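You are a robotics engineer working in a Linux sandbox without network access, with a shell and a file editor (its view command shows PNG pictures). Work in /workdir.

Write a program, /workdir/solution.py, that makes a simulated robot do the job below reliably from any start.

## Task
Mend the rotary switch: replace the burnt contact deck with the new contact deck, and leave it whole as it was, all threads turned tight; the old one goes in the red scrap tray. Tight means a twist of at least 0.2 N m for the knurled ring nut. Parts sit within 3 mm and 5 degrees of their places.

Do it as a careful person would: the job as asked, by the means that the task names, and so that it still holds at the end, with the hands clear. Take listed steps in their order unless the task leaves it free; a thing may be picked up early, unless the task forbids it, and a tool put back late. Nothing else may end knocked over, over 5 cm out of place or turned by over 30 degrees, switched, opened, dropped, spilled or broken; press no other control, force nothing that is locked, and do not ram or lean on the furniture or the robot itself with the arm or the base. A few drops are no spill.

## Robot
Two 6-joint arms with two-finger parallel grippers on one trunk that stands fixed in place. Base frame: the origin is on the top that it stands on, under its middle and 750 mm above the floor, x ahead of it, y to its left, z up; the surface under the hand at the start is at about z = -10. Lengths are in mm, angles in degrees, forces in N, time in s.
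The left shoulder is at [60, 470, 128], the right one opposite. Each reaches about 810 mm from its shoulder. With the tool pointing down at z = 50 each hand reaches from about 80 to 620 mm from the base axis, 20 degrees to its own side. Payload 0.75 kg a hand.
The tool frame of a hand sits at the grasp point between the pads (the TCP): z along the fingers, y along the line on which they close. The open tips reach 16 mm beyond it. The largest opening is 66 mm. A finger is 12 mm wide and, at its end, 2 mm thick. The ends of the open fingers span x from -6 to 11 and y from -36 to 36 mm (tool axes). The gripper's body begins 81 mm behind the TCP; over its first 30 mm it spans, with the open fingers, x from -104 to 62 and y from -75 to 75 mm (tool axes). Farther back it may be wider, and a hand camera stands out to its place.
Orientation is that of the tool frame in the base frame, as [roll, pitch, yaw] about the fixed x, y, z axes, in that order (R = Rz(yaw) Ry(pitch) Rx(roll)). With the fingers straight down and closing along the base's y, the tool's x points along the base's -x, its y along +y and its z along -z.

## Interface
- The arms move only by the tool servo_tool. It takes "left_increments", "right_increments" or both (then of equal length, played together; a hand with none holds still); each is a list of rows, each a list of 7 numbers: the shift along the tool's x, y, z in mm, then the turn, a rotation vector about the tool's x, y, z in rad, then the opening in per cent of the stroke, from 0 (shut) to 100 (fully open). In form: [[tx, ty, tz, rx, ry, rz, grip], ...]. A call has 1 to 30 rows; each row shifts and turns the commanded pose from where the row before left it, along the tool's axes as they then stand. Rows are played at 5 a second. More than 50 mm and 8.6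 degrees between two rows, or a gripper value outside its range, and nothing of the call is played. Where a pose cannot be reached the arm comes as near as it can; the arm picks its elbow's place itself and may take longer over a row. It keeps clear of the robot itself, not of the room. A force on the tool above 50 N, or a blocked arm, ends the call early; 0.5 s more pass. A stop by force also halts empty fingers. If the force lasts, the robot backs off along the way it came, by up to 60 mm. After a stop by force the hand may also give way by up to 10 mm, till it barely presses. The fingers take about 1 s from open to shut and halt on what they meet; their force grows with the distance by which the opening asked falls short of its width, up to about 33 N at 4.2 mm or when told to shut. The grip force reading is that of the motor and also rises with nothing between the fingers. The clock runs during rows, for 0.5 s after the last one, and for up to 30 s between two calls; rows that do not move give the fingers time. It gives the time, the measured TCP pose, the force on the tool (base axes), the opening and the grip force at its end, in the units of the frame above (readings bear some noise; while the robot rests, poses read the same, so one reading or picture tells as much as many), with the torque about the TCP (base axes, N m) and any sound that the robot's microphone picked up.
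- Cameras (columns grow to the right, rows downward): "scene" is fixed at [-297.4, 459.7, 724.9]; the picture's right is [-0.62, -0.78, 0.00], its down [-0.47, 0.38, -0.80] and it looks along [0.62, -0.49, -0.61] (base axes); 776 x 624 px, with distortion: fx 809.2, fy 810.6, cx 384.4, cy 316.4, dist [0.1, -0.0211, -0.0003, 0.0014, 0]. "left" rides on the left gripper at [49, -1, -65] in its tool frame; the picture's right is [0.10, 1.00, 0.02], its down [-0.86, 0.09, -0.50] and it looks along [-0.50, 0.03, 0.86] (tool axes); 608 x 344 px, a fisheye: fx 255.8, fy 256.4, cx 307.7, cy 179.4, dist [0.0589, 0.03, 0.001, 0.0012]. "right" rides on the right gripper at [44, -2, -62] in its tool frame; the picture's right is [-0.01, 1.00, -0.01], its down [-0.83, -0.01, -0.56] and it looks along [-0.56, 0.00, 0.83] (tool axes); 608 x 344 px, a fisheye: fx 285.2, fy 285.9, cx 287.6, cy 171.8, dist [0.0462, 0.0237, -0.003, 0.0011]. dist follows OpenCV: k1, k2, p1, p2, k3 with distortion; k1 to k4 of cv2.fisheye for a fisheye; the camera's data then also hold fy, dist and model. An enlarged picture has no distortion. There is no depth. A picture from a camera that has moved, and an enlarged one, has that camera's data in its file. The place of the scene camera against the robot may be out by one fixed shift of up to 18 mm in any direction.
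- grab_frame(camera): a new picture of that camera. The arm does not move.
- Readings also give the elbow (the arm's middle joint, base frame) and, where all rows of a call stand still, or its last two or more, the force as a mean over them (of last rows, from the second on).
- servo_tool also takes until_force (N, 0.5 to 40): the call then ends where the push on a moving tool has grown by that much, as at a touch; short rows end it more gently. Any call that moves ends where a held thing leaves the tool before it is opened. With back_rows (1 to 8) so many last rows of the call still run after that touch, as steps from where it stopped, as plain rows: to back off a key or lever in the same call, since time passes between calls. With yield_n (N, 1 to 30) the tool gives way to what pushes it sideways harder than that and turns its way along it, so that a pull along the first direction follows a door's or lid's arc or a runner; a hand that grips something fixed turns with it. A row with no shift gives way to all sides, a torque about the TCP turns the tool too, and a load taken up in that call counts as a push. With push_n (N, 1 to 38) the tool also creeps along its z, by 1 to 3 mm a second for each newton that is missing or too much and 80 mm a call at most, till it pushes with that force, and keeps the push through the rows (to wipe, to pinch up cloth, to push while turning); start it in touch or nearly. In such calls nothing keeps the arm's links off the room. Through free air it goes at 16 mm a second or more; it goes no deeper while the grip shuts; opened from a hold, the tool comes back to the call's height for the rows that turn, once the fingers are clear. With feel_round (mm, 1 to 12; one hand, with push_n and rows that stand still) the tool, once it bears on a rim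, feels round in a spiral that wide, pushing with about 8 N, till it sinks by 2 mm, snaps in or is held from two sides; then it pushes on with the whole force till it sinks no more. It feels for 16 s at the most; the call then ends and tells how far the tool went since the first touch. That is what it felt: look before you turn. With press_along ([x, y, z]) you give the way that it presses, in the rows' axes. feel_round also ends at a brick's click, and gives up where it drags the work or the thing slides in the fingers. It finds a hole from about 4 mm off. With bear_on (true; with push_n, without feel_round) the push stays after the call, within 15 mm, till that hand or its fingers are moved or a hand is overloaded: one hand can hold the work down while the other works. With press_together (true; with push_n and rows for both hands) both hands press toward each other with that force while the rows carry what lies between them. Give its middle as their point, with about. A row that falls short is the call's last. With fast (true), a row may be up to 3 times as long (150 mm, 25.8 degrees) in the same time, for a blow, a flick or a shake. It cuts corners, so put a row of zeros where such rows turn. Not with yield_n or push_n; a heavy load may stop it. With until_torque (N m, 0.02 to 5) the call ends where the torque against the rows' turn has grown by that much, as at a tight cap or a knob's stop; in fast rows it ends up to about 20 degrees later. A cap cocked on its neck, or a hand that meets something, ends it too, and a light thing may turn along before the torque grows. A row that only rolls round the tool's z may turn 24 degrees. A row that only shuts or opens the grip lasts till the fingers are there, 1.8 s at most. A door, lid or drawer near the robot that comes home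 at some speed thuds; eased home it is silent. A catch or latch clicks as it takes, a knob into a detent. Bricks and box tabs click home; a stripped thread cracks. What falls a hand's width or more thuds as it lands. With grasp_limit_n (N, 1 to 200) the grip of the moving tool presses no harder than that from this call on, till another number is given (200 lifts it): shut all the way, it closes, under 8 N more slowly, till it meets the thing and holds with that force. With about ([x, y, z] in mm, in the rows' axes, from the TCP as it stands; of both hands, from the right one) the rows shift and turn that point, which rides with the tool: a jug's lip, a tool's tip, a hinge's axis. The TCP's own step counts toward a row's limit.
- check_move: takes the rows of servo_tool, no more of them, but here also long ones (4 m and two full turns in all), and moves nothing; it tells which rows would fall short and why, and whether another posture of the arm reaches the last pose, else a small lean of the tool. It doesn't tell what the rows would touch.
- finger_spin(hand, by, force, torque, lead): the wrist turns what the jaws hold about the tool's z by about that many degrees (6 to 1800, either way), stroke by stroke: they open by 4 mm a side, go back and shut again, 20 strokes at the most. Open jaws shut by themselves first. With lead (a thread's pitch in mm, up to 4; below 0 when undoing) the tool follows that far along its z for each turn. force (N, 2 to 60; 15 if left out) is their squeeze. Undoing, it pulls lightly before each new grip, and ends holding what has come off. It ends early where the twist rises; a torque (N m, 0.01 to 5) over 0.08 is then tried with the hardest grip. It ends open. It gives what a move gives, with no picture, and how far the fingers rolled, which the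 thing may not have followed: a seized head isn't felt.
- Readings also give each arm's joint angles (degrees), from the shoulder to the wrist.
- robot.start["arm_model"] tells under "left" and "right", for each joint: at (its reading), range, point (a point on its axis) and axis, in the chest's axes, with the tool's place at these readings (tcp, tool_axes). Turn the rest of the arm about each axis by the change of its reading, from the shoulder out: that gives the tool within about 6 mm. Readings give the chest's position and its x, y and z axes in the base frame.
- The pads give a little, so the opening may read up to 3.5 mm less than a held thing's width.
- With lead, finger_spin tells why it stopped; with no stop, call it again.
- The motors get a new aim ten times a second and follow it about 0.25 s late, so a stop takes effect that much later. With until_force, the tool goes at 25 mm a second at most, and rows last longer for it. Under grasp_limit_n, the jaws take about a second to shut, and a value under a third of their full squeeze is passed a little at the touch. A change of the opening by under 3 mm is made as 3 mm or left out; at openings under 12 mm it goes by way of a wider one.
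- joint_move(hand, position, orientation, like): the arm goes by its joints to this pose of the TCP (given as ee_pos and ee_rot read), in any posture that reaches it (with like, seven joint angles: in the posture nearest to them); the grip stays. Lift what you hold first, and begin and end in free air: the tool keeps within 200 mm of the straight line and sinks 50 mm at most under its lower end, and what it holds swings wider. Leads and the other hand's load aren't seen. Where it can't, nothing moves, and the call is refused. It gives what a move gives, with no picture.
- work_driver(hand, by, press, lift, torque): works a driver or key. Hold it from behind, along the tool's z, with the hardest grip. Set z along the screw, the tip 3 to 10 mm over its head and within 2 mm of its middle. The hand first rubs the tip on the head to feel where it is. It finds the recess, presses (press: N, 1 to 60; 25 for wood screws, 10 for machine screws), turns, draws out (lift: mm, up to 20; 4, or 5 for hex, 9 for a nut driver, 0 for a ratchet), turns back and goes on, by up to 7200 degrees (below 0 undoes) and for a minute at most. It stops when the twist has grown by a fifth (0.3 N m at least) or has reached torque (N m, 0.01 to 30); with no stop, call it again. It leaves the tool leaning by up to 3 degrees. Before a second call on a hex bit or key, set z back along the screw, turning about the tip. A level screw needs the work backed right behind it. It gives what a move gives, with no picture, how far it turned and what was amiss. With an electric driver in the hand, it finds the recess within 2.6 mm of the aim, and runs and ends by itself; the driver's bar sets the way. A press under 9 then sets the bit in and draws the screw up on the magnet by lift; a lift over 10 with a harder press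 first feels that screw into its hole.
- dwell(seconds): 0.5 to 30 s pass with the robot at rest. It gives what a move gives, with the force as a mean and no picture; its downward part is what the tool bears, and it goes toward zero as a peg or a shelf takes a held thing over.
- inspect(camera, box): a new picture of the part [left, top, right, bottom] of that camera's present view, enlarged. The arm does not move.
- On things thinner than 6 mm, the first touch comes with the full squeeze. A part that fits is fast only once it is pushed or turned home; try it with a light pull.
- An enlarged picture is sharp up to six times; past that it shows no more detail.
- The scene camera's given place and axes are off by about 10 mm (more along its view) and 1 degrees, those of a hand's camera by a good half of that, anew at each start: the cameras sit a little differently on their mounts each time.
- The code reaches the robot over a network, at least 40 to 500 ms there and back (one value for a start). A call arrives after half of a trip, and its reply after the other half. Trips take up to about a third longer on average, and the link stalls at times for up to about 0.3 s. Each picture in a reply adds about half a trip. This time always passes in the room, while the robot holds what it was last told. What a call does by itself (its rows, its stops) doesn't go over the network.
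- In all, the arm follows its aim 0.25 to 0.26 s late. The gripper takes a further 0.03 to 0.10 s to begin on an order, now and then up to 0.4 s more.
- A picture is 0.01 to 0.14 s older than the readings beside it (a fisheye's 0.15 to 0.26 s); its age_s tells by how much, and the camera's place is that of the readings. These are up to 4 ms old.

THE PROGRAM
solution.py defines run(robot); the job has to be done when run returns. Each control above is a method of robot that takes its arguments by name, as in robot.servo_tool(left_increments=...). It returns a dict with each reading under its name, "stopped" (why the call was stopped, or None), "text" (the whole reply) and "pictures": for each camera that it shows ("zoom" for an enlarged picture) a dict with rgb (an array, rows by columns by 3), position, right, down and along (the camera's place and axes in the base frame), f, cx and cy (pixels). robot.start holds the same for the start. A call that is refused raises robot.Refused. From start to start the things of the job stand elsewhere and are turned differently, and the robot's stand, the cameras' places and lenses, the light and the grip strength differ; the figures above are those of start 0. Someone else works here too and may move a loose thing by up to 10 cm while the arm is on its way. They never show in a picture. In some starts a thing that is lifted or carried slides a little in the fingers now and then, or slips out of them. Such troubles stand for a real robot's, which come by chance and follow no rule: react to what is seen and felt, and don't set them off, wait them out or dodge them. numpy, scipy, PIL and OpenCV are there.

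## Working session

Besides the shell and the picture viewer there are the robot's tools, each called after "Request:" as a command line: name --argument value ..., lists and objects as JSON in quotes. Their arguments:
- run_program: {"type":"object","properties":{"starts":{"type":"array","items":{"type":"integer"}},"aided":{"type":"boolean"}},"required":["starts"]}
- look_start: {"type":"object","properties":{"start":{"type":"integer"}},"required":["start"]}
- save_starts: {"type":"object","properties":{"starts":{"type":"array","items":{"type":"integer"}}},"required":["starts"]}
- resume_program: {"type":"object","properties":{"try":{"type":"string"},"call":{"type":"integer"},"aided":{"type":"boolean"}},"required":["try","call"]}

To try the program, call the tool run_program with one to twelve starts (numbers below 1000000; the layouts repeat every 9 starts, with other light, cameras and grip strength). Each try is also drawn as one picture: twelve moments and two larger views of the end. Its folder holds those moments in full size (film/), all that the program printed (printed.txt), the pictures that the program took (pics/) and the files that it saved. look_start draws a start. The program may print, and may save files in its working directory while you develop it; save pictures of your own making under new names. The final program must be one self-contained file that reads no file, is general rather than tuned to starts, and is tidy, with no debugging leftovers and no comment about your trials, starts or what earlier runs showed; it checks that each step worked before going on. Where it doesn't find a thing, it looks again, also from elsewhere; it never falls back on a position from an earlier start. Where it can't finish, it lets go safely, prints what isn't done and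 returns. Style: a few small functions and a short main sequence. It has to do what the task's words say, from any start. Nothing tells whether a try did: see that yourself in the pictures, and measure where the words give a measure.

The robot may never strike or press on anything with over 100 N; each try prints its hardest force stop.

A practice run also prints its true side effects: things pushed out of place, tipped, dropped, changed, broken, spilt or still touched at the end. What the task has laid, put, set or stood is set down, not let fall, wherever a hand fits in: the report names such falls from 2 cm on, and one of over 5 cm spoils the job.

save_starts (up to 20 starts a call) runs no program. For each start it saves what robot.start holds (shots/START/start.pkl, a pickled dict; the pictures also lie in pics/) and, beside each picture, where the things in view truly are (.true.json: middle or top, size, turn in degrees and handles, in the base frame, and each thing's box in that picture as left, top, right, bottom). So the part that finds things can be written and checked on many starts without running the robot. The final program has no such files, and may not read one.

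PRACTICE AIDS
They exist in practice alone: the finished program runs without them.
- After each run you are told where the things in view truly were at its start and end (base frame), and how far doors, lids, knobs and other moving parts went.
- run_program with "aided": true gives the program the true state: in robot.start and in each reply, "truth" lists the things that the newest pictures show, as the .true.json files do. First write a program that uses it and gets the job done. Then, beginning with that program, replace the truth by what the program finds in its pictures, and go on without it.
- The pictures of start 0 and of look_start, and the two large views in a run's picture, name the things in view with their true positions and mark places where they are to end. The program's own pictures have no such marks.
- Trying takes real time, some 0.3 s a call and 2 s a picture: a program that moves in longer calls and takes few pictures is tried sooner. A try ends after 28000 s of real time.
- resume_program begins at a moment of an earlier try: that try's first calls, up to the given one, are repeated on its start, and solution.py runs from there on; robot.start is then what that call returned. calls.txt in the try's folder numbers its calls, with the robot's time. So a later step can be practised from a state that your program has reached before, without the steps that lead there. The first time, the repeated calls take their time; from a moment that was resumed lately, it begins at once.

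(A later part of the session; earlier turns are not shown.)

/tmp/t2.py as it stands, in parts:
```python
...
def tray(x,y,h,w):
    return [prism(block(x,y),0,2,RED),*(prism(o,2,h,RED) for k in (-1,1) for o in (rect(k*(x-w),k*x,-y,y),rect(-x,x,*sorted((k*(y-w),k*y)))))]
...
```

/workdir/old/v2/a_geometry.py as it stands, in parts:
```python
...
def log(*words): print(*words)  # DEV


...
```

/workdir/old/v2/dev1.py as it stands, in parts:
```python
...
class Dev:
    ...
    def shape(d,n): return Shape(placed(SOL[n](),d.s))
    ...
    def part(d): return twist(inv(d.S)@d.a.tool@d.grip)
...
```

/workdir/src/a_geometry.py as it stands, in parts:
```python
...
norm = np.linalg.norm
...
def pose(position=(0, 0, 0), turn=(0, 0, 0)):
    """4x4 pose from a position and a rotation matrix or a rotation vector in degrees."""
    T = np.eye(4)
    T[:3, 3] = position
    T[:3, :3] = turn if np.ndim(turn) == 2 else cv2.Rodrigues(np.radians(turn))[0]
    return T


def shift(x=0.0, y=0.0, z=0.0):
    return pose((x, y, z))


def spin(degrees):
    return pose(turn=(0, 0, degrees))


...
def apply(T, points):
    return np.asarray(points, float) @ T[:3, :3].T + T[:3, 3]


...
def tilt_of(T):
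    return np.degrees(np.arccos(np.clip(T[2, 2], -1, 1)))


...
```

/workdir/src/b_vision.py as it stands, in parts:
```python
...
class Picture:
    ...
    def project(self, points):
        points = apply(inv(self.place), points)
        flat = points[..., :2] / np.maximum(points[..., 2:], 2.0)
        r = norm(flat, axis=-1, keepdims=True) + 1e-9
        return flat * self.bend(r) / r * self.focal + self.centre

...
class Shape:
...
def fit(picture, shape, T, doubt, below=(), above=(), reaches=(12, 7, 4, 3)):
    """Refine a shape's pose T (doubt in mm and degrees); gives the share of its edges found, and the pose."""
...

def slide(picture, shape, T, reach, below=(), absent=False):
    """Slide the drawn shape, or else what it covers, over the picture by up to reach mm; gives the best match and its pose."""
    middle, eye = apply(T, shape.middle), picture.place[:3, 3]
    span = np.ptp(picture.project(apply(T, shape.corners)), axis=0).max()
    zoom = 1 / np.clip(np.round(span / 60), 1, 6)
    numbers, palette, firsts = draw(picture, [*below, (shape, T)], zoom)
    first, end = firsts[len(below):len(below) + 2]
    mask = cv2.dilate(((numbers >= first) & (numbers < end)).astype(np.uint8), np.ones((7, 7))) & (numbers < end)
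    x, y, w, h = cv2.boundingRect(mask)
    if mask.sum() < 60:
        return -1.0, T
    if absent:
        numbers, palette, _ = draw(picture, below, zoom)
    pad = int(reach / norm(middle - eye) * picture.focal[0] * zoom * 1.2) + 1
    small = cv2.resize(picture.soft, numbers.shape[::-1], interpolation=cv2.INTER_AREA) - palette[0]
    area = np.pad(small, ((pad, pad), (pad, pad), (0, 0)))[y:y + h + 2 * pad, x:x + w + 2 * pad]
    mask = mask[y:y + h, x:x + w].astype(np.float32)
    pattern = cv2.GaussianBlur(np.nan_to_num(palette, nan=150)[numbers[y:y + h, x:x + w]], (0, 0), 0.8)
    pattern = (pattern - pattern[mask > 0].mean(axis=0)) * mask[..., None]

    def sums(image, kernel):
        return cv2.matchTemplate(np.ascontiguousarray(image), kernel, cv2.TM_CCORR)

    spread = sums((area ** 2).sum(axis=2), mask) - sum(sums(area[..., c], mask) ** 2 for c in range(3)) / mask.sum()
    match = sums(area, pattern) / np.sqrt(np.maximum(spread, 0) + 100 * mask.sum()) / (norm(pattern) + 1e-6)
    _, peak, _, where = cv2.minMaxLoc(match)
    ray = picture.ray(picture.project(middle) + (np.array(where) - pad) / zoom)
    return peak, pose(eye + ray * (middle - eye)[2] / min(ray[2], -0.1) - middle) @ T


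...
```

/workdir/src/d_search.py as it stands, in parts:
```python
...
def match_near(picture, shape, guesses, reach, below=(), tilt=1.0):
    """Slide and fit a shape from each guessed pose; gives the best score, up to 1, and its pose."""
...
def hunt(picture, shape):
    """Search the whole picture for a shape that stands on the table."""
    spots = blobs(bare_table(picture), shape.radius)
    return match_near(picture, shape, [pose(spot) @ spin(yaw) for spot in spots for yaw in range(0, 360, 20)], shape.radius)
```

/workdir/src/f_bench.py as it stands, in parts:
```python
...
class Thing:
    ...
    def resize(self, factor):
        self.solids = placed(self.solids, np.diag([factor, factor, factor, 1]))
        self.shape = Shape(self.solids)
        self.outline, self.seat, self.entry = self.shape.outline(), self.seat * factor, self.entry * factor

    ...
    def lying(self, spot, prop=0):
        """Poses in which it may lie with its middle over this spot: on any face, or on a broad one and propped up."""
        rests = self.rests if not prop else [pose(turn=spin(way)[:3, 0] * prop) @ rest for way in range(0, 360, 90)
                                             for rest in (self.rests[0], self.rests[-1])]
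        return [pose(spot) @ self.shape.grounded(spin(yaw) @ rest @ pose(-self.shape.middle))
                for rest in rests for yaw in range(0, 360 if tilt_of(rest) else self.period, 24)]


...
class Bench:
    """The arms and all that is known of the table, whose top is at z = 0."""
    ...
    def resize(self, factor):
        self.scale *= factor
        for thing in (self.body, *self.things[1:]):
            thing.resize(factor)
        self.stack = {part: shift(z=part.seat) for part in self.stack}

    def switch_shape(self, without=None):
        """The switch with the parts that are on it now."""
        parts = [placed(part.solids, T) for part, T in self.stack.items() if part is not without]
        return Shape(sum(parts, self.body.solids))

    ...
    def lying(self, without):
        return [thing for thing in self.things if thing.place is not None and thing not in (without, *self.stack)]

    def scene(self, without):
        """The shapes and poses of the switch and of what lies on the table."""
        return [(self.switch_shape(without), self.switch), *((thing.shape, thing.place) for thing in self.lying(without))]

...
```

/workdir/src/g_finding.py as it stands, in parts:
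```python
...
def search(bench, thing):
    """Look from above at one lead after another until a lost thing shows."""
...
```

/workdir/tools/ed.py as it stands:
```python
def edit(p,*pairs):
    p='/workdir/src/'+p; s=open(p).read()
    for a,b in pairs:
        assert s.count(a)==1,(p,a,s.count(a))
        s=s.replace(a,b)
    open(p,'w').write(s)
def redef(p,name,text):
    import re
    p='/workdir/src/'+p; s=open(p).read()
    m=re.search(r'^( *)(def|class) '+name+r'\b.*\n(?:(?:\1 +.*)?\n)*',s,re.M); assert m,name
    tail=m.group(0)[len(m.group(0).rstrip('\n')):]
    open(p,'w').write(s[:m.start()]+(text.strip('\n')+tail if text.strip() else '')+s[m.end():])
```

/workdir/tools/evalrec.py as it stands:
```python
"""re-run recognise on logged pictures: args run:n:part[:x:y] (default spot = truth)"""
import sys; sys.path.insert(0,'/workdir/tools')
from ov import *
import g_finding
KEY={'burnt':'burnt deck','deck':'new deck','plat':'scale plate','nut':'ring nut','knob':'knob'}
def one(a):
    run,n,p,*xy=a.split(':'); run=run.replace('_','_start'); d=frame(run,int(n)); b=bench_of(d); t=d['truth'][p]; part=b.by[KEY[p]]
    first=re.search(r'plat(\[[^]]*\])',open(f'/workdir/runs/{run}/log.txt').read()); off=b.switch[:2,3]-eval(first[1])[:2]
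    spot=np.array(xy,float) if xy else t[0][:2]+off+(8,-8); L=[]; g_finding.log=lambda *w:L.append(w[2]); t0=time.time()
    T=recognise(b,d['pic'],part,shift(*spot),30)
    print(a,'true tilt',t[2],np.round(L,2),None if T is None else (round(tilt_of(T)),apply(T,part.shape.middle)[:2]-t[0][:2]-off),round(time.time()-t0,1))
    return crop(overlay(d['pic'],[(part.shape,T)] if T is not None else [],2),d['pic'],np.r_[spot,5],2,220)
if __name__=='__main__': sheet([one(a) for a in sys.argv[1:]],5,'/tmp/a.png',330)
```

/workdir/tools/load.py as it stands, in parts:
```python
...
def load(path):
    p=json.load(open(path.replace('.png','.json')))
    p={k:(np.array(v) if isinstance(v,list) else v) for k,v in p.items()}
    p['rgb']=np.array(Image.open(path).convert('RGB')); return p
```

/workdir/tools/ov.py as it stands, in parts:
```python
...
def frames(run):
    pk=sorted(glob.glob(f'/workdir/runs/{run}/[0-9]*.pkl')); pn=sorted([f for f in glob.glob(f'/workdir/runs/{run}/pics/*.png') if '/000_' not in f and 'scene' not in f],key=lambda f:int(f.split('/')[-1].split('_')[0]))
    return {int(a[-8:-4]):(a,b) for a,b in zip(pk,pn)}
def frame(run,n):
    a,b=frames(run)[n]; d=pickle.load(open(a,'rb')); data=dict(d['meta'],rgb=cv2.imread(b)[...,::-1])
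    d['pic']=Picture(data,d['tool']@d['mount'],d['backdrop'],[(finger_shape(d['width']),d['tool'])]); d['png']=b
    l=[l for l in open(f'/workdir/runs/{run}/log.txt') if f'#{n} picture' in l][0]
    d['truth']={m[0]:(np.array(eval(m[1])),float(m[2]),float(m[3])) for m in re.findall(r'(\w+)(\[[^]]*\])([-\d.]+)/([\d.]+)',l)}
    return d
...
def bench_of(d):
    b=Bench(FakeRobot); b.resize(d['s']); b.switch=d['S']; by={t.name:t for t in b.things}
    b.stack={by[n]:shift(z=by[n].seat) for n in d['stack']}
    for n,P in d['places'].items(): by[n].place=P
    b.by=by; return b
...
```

View /tmp/a.png

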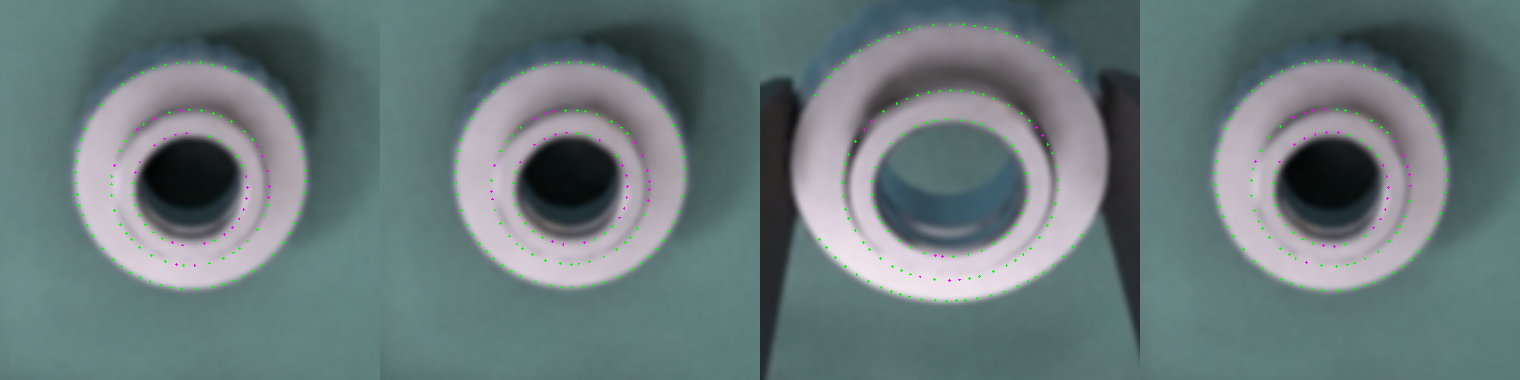

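```bash
cd /workdir && cat > /tmp/t6.py <<'E'
import sys; sys.path.insert(0,'/workdir/tools')
from evalrec import *
from multiprocessing import Pool
cv2.setNumThreads(1)
jobs=[]
for f in sorted(glob.glob('runs/03[012]_*/log.txt')+glob.glob('runs/029_*/log.txt')):
    for l in open(f):
        if 'picture' in l: n=int(l.split()[0][1:])
        m=re.match(r'  (?:seen|found|look\w*|part) (burnt|new|scale|ring|knob)',l)
        if m: jobs.append((f.split('/')[1],n,dict(burnt='burnt',new='deck',scale='plat',ring='nut',knob='knob')[m[1]]))
def job(j):
    run,n,p=j; d=frame(run,n); b=bench_of(d); part=b.by[KEY[p]]
    if p not in d['truth']: return
    t=d['truth'][p]; first=re.search(r'plat(\[[^]]*\])',open(f'/workdir/runs/{run}/log.txt').read()); spot=np.r_[t[0][:2]+b.switch[:2,3]-eval(first[1])[:2],0]
    if norm(spot[:2]-d['tool'][:2,3])>50 or t[0][2]>30: return
    G=part.lying(spot); up=[T for T in G if tilt_of(T)<1]; rest=[T for T in G if tilt_of(T)>1]
    a,_=match_near(d['pic'],part.shape,up,30,b.scene(part)); c,T=match_near(d['pic'],part.shape,rest,30,b.scene(part),3)
    return p,t[2],round(a,2),round(c,2),round(tilt_of(T)),run,n
with Pool(2) as P: R=[r for r in P.map(job,jobs) if r]
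pickle.dump(R,open('/tmp/R.pkl','wb'))
for p in KEY:
    U=np.array([r[2:4] for r in R if r[0]==p and r[1]<5]); 
    if len(U): print(p,len(U),'upright score min/med',U[:,0].min(),np.median(U[:,0]),'other-upright',np.sort(U[:,1]-U[:,0])[-8:])
    print('   odd',[tuple(map(float,r[1:5])) for r in R if r[0]==p and r[1]>=5][::2][:14])
E
time python /tmp/t6.py
```

```text
burnt 60 upright score min/med -0.7 0.69 other-upright [-0.01  0.    0.01  0.02  0.03  0.03  0.04  0.17]
   odd [(31.0, 0.42, 0.44, 178.0), (31.0, 0.33, 0.4, 89.0)]
deck 83 upright score min/med 0.81 0.88 other-upright [-0.22 -0.22 -0.22 -0.22 -0.21 -0.2  -0.19 -0.18]
   odd []
plat 44 upright score min/med -0.58 0.81 other-upright [0.01 0.01 0.01 0.02 0.02 0.02 0.07 0.09]
   odd [(8.0, 0.91, 0.91, 172.0), (8.0, 0.9, 0.9, 172.0)]
nut 41 upright score min/med -0.39 0.81 other-upright [-0.16 -0.16 -0.16 -0.15 -0.14 -0.14  0.04  0.89]
   odd [(180.0, 0.58, 0.79, 178.0), (180.0, 0.79, 0.86, 177.0), (180.0, 0.58, 0.79, 178.0), (180.0, 0.77, 0.86, 177.0), (180.0, 0.78, 0.85, 177.0), (180.0, 0.62, 0.81, 179.0), (180.0, 0.78, 0.87, 177.0), (180.0, 0.6, 0.81, 179.0), (180.0, 0.77, 0.87, 177.0)]
knob 43 upright score min/med -0.44 0.88 other-upright [-0.22 -0.21 -0.08 -0.04  0.09  0.35  0.79  1.01]
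   odd [(104.0, 0.31, 0.75, 108.0), (162.0, 0.28, 0.66, 166.0), (104.0, 0.39, 0.66, 103.0), (104.0, -0.12, 0.72, 100.0), (104.0, 0.35, 0.72, 106.0), (104.0, 0.0, 0.77, 105.0), (104.0, -0.05, 0.81, 105.0), (104.0, -0.06, 0.81, 105.0), (104.0, -0.06, 0.81, 105.0), (104.0, -0.05, 0.82, 105.0)]
real	4m59.068s
user	8m45.271s
sys	0m1.300s
```

```bash
cd /workdir && python - <<'E'
import pickle
R=pickle.load(open('/tmp/R.pkl','rb'))
for r in R:
    if r[1]<5 and (r[2]<0.62 or (r[3]>r[2] and r[0]!='plat')): print(r[0],*map(float,r[1:5]),r[5].replace('_start','_'),r[6],end=' | ')
E
python tools/evalrec.py 032_47:432:burnt 032_47:579:burnt 032_47:588:burnt 032_47:1090:burnt 030_40:319:burnt  030_40:350:burnt 032_47:555:burnt:323:32 032_48:132:knob 032_46:440:burnt 032_46:481:burnt
```

```text
burnt 0.0 0.44 0.43 90.0 029_27 335 | nut 0.0 0.53 0.57 172.0 029_30 595 | knob 0.0 -0.44 0.57 41.0 029_32 692 | knob 0.0 0.18 0.53 42.0 029_32 696 | plat 0.0 0.35 0.44 176.0 029_34 429 | burnt 0.0 0.42 0.4 180.0 029_35 338 | nut 0.0 -0.39 0.5 92.0 029_35 516 | knob 0.0 0.47 0.43 44.0 029_35 661 | plat 0.0 -0.45 -0.43 179.0 029_37 443 | plat 0.0 0.18 0.18 179.0 029_38 414 | burnt 0.0 -0.4 -0.6 179.0 030_39 371 | burnt 0.0 0.58 0.35 178.0 030_40 350 | burnt 0.0 0.4 0.36 179.0 030_40 380 | burnt 0.0 0.39 0.35 179.0 030_40 412 | burnt 0.0 0.33 0.34 180.0 030_40 443 | burnt 0.0 0.53 0.34 179.0 030_40 475 | burnt 0.0 0.54 0.36 179.0 030_40 505 | burnt 0.0 0.39 0.35 178.0 030_40 533 | burnt 0.0 0.47 0.36 179.0 030_40 559 | burnt 0.0 0.31 0.35 179.0 030_40 587 | burnt 0.0 -0.29 -0.72 179.0 030_41 338 | burnt 0.0 0.4 0.42 90.0 030_41 342 | plat 0.0 0.41 0.43 178.0 031_39 494 | plat 0.0 -0.58 -0.6 177.0 031_39 497 | burnt 0.0 0.35 0.34 179.0 031_40 331 | burnt 0.0 0.37 0.37 178.0 031_40 336 | burnt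 0.0 -0.1 -0.43 180.0 031_40 375 | nut 0.0 0.01 -0.36 179.0 031_40 523 | plat 0.0 -0.08 -0.09 176.0 031_44 615 | nut 0.0 0.43 0.11 179.0 031_44 846 | knob 0.0 -0.34 0.45 105.0 031_44 963 | knob 0.0 0.36 0.45 105.0 031_44 967 | plat 0.0 0.51 0.04 177.0 032_46 552 | burnt 0.0 0.56 0.27 92.0 032_47 908 | burnt 0.0 0.6 0.36 83.0 032_47 912 | burnt 0.0 0.25 0.28 180.0 032_47 931 | burnt 0.0 0.25 0.28 180.0 032_47 986 | burnt 0.0 0.39 -3.7 178.0 032_49 420 | burnt 0.0 -0.7 -1.12 179.0 032_49 460 | knob 0.0 0.57 0.27 47.0 032_50 136 | burnt 0.0 0.37 0.54 178.0 032_50 428 | 032_47:432:burnt true tilt 31.0 [0.32 0.34 0.61] (30, array([-3.42,  4.15])) 4.7
032_47:579:burnt true tilt 31.0 [0.54 0.56 0.58] (0, array([-3.42,  3.55])) 4.0
032_47:588:burnt true tilt 31.0 [0.34 0.38 0.4 ] None 4.1
032_47:1090:burnt true tilt 0.0 [0.34 0.36 0.38] None 5.0
030_40:319:burnt true tilt 0.0 [0.63 0.65] (0, array([-0.68,  3.5 ])) 1.9
030_40:350:burnt true tilt 0.0 [0.58 0.6  0.62] (1, array([-0.04, -1.4 ])) 4.1
032_47:555:burnt:323:32 true tilt 31.0 [-0.08  0.04  0.06] None 4.1
032_48:132:knob true tilt 104.0 [0.3  0.75] (108, array([ 0.56, -1.52])) 1.8
032_46:440:burnt true tilt 0.0 [0.69 0.71] (0, array([0.07, 0.81])) 1.7
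032_46:481:burnt true tilt 0.0 [0.85] (0, array([0.04, 0.09])) 0.7
```

View /tmp/a.png

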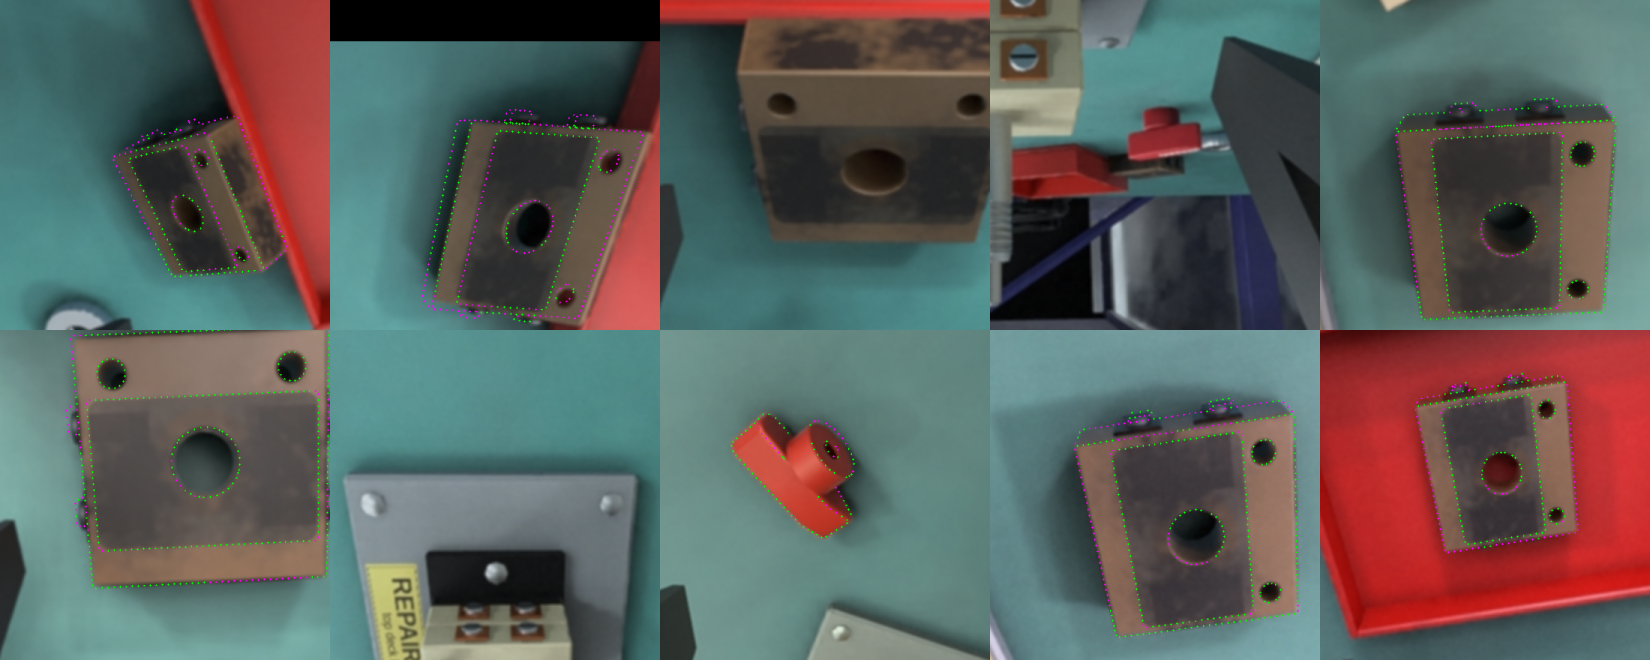

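```bash
cd /workdir && python - <<'E'
import sys; sys.path.insert(0,'tools')
from ed import *
edit('b_vision.py',("    match = sums(area, pattern) / np.sqrt(np.maximum(spread, 0) + 100 * mask.sum()) / (norm(pattern) + 1e-6)","    match = sums(area, pattern) / np.sqrt((np.maximum(spread, 0) + 100 * mask.sum()) * (norm(pattern) ** 2 + 25 * mask.sum()))"))
E
cp /tmp/R.pkl /tmp/R0.pkl; sed -i "s/^def job(j):/if len(sys.argv)>1: jobs=[(r[5],r[6],r[0]) for r in pickle.load(open('\/tmp\/R0.pkl','rb')) if r[1]<5 and r[2]<0.62]\ndef job(j):/" /tmp/t6.py; python /tmp/t6.py 1 >/dev/null; python - <<'E'
import pickle
R=pickle.load(open('/tmp/R.pkl','rb'))
for r in R: print(r[0],*map(float,r[2:5]),r[5].replace('_start','_'),r[6],end=' | ')
E
python tools/evalrec.py 032_47:432:burnt 032_47:579:burnt 032_47:588:burnt 030_40:319:burnt  030_40:350:burnt 032_46:229:nut:243:91 032_46:237:nut:249:122 032_46:274:nut:320:50
```

```text
burnt 0.77 0.64 179.0 029_27 335 | nut 0.53 0.57 172.0 029_30 595 | knob 0.84 0.61 48.0 029_32 692 | knob 0.84 0.62 43.0 029_32 696 | plat 0.79 0.79 180.0 029_34 429 | burnt 0.79 0.69 178.0 029_35 338 | nut 0.75 0.56 177.0 029_35 516 | knob 0.89 0.61 43.0 029_35 661 | plat 0.9 0.91 179.0 029_37 443 | plat 0.91 0.9 179.0 029_38 414 | burnt 0.84 0.7 179.0 030_39 371 | burnt 0.73 0.58 178.0 030_40 350 | burnt 0.72 0.57 179.0 030_40 380 | burnt 0.73 0.58 179.0 030_40 412 | burnt 0.72 0.58 180.0 030_40 443 | burnt 0.72 0.57 179.0 030_40 475 | burnt 0.72 0.58 179.0 030_40 505 | burnt 0.72 0.5 179.0 030_40 533 | burnt 0.72 0.58 179.0 030_40 559 | burnt 0.72 0.58 179.0 030_40 587 | burnt 0.78 0.64 179.0 030_41 338 | burnt 0.81 0.68 178.0 030_41 342 | plat 0.8 0.81 178.0 031_39 494 | plat 0.69 0.69 177.0 031_39 497 | burnt 0.74 0.59 179.0 031_40 331 | burnt 0.77 0.64 179.0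 031_40 336 | burnt 0.84 0.74 180.0 031_40 375 | nut 0.88 0.63 179.0 031_40 523 | plat 0.8 0.81 178.0 031_44 615 | nut 0.78 0.55 179.0 031_44 846 | knob 0.88 0.61 48.0 031_44 963 | knob 0.88 0.61 46.0 031_44 967 | plat 0.76 0.79 179.0 032_46 552 | burnt 0.56 0.4 86.0 032_47 908 | burnt 0.6 0.36 83.0 032_47 912 | burnt 0.33 0.39 89.0 032_47 931 | burnt 0.33 0.41 89.0 032_47 986 | burnt 0.75 0.64 179.0 032_49 420 | burnt 0.86 0.72 179.0 032_49 460 | knob 0.74 0.67 47.0 032_50 136 | burnt 0.75 0.6 178.0 032_50 428 | 032_47:432:burnt true tilt 31.0 [0.39 0.41 0.46] None 4.5
032_47:579:burnt true tilt 31.0 [0.54 0.56 0.58] (0, array([-3.42,  3.55])) 4.6
032_47:588:burnt true tilt 31.0 [0.45 0.47 0.49] None 4.3
030_40:319:burnt true tilt 0.0 [0.74 0.76] (0, array([-0.67,  3.55])) 2.1
030_40:350:burnt true tilt 0.0 [0.73 0.75] (1, array([-0.04, -1.4 ])) 1.9
032_46:229:nut:243:91 true tilt 180.0 [-0.06  0.18  0.2 ] None 4.7
032_46:237:nut:249:122 true tilt 180.0 [-0.04  0.3   0.32] None 5.9
032_46:274:nut:320:50 true tilt 180.0 [-0.39  0.18  0.2 ] None 3.5
```

```bash
cd /workdir && python - <<'E'
import sys; sys.path.insert(0,'tools')
from ed import *
redef('d_search.py','match_near','''
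def match_near(picture, shape, guesses, reach, below=(), tilt=1.0):
    """Slide and fit a shape from each guessed pose; gives the best score, up to 1, and its pose."""
    def refine(T):
        axes = np.abs(T[:3, :3].T)
        doubt = np.r_[axes @ (10, 10, 4), axes @ (tilt, tilt, 15)]
        share, T = best(fit(picture, shape, start, doubt, below) for start in (T, slide(picture, shape, T, 8, below)[1]))
        match, without = slide(picture, shape, T, 1, below)[0], slide(picture, shape, T, 8, below, absent=True)[0]
        return (share + match) / 2 - 2 * max(0, without - match + 0.05), T

    slid = ranked(slide(picture, shape, T, reach, below) for T in guesses)
    fits = ranked(refine(T) for _, T in slid[:int(6 + 2 * tilt)])
    return best(fits + [refine(T @ spin(yaw)) for _, T in fits[:int(1 + tilt / 3)] for yaw in (0, 90, 180, 270)])
''')
redef('b_vision.py','best','''
def ranked(tries):
    """(score, pose) pairs, the highest score first."""
    return sorted(tries, key=lambda pair: -pair[0])


def best(tries):
    return ranked([*tries, (-np.inf, pose())])[0]
''')
E
python tools/evalrec.py 032_47:432:burnt 032_47:579:burnt 032_47:588:burnt 032_47:908:burnt 032_47:931:burnt 029_30:595:nut 032_46:229:nut:243:91 032_46:237:nut:249:122 032_46:274:nut:320:50 032_50:136:knob
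```

```text
032_47:432:burnt true tilt 31.0 [0.39 0.41 0.63] (30, array([-3.8 ,  3.41])) 7.7
032_47:579:burnt true tilt 31.0 [0.54 0.56 0.59] (31, array([-6.69,  2.69])) 8.9
032_47:588:burnt true tilt 31.0 [0.45 0.47 0.56] (31, array([-1.76,  1.19])) 8.2
032_47:908:burnt true tilt 0.0 [0.57 0.59 0.61] (1, array([-1.94,  3.49])) 9.9
032_47:931:burnt true tilt 0.0 [0.45 0.47 0.49] None 9.1
029_30:595:nut true tilt 0.0 [0.78] (0, array([-3.43, -3.31])) 0.2
032_46:229:nut:243:91 true tilt 180.0 [-0.06  0.18  0.2 ] None 9.2
032_46:237:nut:249:122 true tilt 180.0 [-0.04  0.3   0.32] None 8.6
032_46:274:nut:320:50 true tilt 180.0 [-0.39  0.18  0.38] None 7.0
032_50:136:knob true tilt 0.0 [0.73 0.75] (0, array([ 0.  , -0.47])) 2.8
```

View /tmp/a.png

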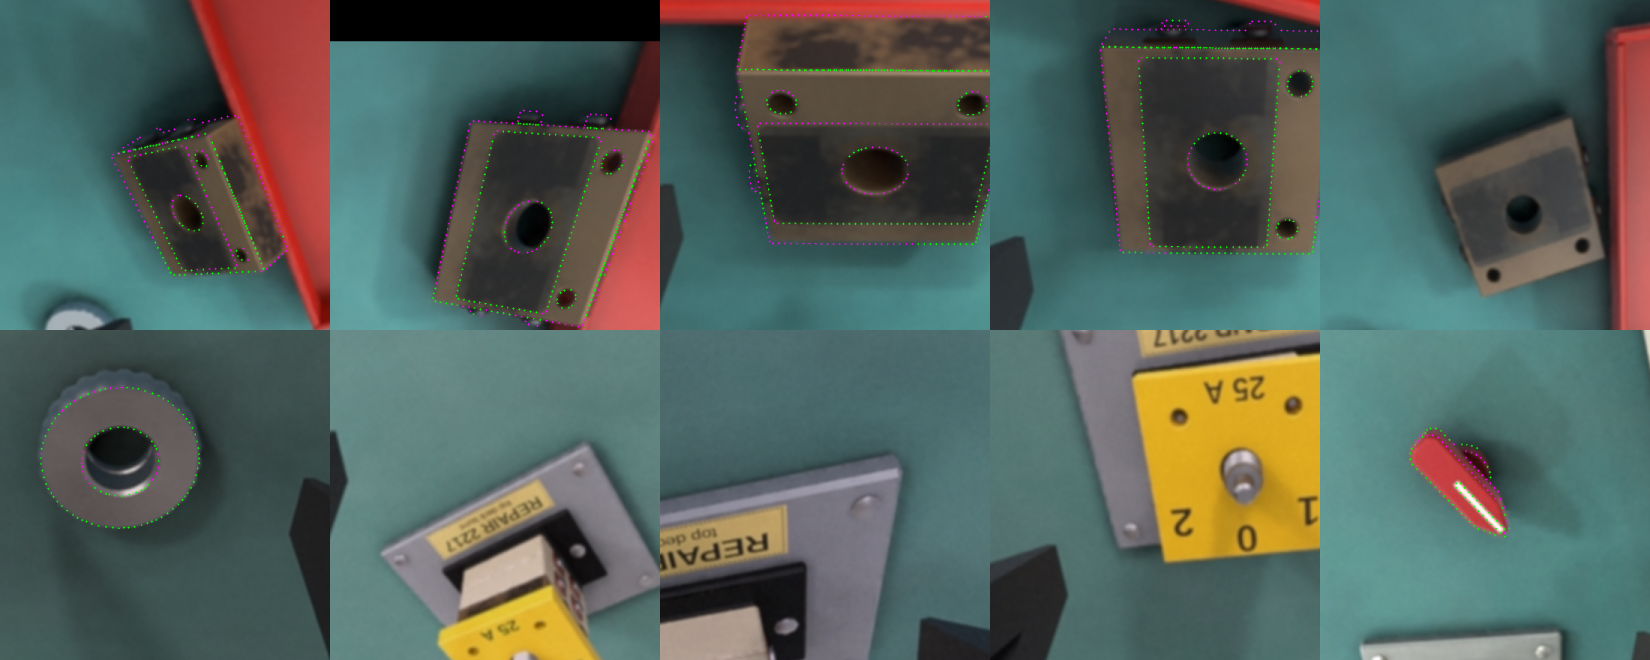

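```bash
cd /workdir && python - <<'E'
import sys; sys.path.insert(0,'tools')
from ed import *
edit('b_vision.py',("    small = cv2.resize(picture.soft, numbers.shape[::-1], interpolation=cv2.INTER_AREA) - palette[0]","    small = tones(cv2.resize(picture.soft, numbers.shape[::-1], interpolation=cv2.INTER_AREA)) - tones(palette[0])"),
("    pattern = cv2.GaussianBlur(np.nan_to_num(palette, nan=150)[numbers[y:y + h, x:x + w]], (0, 0), 0.8)","    pattern = tones(cv2.GaussianBlur(np.nan_to_num(palette, nan=150)[numbers[y:y + h, x:x + w]], (0, 0), 0.8))"),
("def slide(picture,",'''def tones(colours):
    """Colours on a scale on which shadows count for less than hues."""
    logs = 130 * np.log(colours + 30)
    return logs - 0.6 * logs.mean(axis=-1, keepdims=True)


def slide(picture,'''))
E
cat > /tmp/t7.py <<'E'
import sys; sys.path.insert(0,'/workdir/tools')
from evalrec import *
import b_vision
from multiprocessing import Pool
cv2.setNumThreads(1)
R0=pickle.load(open('/tmp/R0.pkl','rb')); jobs=[(r[5],r[6],r[0]) for r in R0 if r[1]<5][::2]+[('032_start47',931,'burnt'),('032_start47',908,'burnt')]
def mk(o,k):
    def f(c):
        l=c if o is None else (100+o)*np.log(c+o); return l-k*l.mean(axis=-1,keepdims=True)
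    return f
V=[(None,0),(None,.6),(30,0),(30,.5),(30,.65),(30,.8),(60,.65)]
def job(j):
    run,n,p=j; d=frame(run,n); b=bench_of(d); part=b.by[KEY[p]]; pic=d['pic']; sc=b.scene(part)
    t=d['truth'][p]; first=re.search(r'plat(\[[^]]*\])',open(f'/workdir/runs/{run}/log.txt').read()); spot=np.r_[t[0][:2]+b.switch[:2,3]-eval(first[1])[:2],0]
    G=pose(spot)@spin(t[1]); S=[]
    for v in V: b_vision.tones=mk(*v); S.append(slide(pic,part.shape,G@spin(8),30,sc)[1])
    T=best(fit(pic,part.shape,x,(10,10,4,1,1,15),sc) for x in S)[1]; out=[]
    for v,x in zip(V,S):
        b_vision.tones=mk(*v); out.append((slide(pic,part.shape,T,1,sc)[0],norm(pic.project(apply(x,part.shape.middle))-pic.project(apply(T,part.shape.middle))),slide(pic,part.shape,b.switch@shift(0,-40),40)[0]))
    return p,out
with Pool(2) as P: R=P.map(job,jobs)
print(V)
for p in KEY:
    A=np.array([o for q,o in R if q==p]); print(p,len(A),'\n ncc min',A[...,0].min(0),'med',np.median(A[...,0],0),'\n px max',A[...,1].max(0),'med',np.median(A[...,1],0))
E
python /tmp/t7.py
```

```text
[(None, 0), (None, 0.6), (30, 0), (30, 0.5), (30, 0.65), (30, 0.8), (60, 0.65)]
burnt 32 
 ncc min [0.25 0.39 0.29 0.36 0.44 0.57 0.44] med [0.74 0.74 0.73 0.76 0.76 0.76 0.76] 
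 px max [27.31 15.11 66.24 15.11 13.65 11.5  13.14] med [4.31 3.16 2.92 3.05 2.3  1.98 1.86]
deck 41 
 ncc min [0.76 0.76 0.74 0.73 0.73 0.73 0.74] med [0.83 0.83 0.8  0.8  0.8  0.79 0.8 ] 
 px max [4.04 4.28 4.28 4.28 4.28 4.28 4.28] med [1.25 1.39 1.31 1.39 1.39 1.5  1.39]
plat 22 
 ncc min [0.75 0.86 0.64 0.79 0.83 0.87 0.84] med [0.8  0.89 0.78 0.87 0.89 0.91 0.89] 
 px max [7.35 5.55 7.35 5.19 5.19 5.19 5.19] med [2.85 2.62 2.28 2.76 2.85 2.88 2.76]
nut 21 
 ncc min [0.67 0.64 0.72 0.69 0.66 0.6  0.66] med [0.74 0.69 0.76 0.73 0.71 0.66 0.71] 
 px max [6.98 5.21 6.5  5.21 5.21 3.68 5.21] med [4.48 3.43 3.96 3.54 2.83 1.8  2.83]
knob 22 
 ncc min [0.76 0.87 0.71 0.83 0.87 0.89 0.87] med [0.86 0.92 0.83 0.9  0.91 0.93 0.92] 
 px max [5.03 5.03 7.86 5.41 4.64 4.9  4.64] med [2.45 1.71 3.41 2.43 2.16 2.16 1.98]
```

```bash
cd /workdir && sed -i 's/logs - 0.6 \* logs/logs - 0.7 * logs/' src/b_vision.py && cat > /tmp/t8.py <<'E'
import sys; sys.path.insert(0,'/workdir/tools')
from evalrec import *
from multiprocessing import Pool
cv2.setNumThreads(1)
def job(run):
    txt=open(f'/workdir/runs/{run}/log.txt').read(); end=int(re.findall(r'#(\d+)',txt.split('STEP take_off')[0])[-1]); out={}
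    tr={k:np.array(eval(re.search(k+r'(\[[^]]*\])',txt)[1]))[:2] for k in('plat','deck','tray')}; t0=time.time()
    for n in frames(run):
        if 8<n<=end:
            d=frame(run,n)
            if d['meta'].get('model')!='fisheye': continue
            b=Bench(FakeRobot)
            for k,sh in (('plat',b.switch_shape()),) if n<45 else (('deck',b.deck.shape),('tray',b.tray.shape)):
                s,T=hunt(d['pic'],sh); out.setdefault((k,norm(T[:2,3]-tr[k])<50),[]).append(round(float(s),2))
    return run,[(k,sorted(out.get((k,True),[]))[::-1][:3],max(out.get((k,False),[0]))) for k in tr],round(time.time()-t0)
with Pool(2) as P:
    for r in P.map(job,[f'029_start{i}' for i in range(27,39)]): print(*r)
E
python /tmp/t8.py
```

```text
029_start27 [('plat', [0.89, 0.88, 0.88], 0), ('deck', [0.84, 0.76, 0.72], 0.33), ('tray', [0.93, 0.89, 0.87], 0.44)] 48
029_start28 [('plat', [0.92, 0.9, 0.89], 0.38), ('deck', [0.78, 0.69, 0.67], 0.64), ('tray', [0.94, 0.91, 0.91], 0.21)] 43
029_start29 [('plat', [0.93, 0.91, 0.91], 0), ('deck', [0.86, 0.84, 0.83], -0.6), ('tray', [0.95, 0.9, 0.9], 0.29)] 42
029_start30 [('plat', [0.88, 0.85, 0.84], 0.81), ('deck', [0.78, 0.76, 0.7], 0.41), ('tray', [0.95, 0.83, 0.81], 0.47)] 44
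029_start31 [('plat', [0.84, 0.83, 0.82], 0.39), ('deck', [0.81, 0.74, 0.73], 0.29), ('tray', [0.81, 0.81, 0.78], 0.5)] 44
029_start32 [('plat', [0.94, 0.92, 0.9], 0.68), ('deck', [0.83, 0.81, 0.8], 0.35), ('tray', [0.91, 0.83, 0.8], 0.48)] 40
029_start33 [('plat', [0.93, 0.91, 0.88], 0.31), ('deck', [0.78, 0.72, 0.68], 0.32), ('tray', [0.85, 0.83, 0.81], 0.49)] 43
029_start34 [('plat', [0.93, 0.92, 0.91], 0.37), ('deck', [0.77, 0.75, 0.7], 0.48), ('tray', [0.78, 0.77, 0.71], 0.52)] 40
029_start35 [('plat', [0.92, 0.92, 0.89], 0.4), ('deck', [0.86, 0.78, 0.77], 0.46), ('tray', [0.95, 0.88, 0.84], 0.52)] 41
029_start36 [('plat', [0.92, 0.9, 0.9], 0), ('deck', [0.77, 0.76, 0.75], 0.57), ('tray', [0.91, 0.9, 0.87], 0)] 39
029_start37 [('plat', [0.92, 0.92, 0.91], 0.58), ('deck', [0.77, 0.74, 0.74], 0.41), ('tray', [0.96, 0.94, 0.91], 0.42)] 40
029_start38 [('plat', [0.89, 0.89, 0.88], 0), ('deck', [0.86, 0.83, 0.81], 0.42), ('tray', [0.92, 0.92], 0.46)] 36
```

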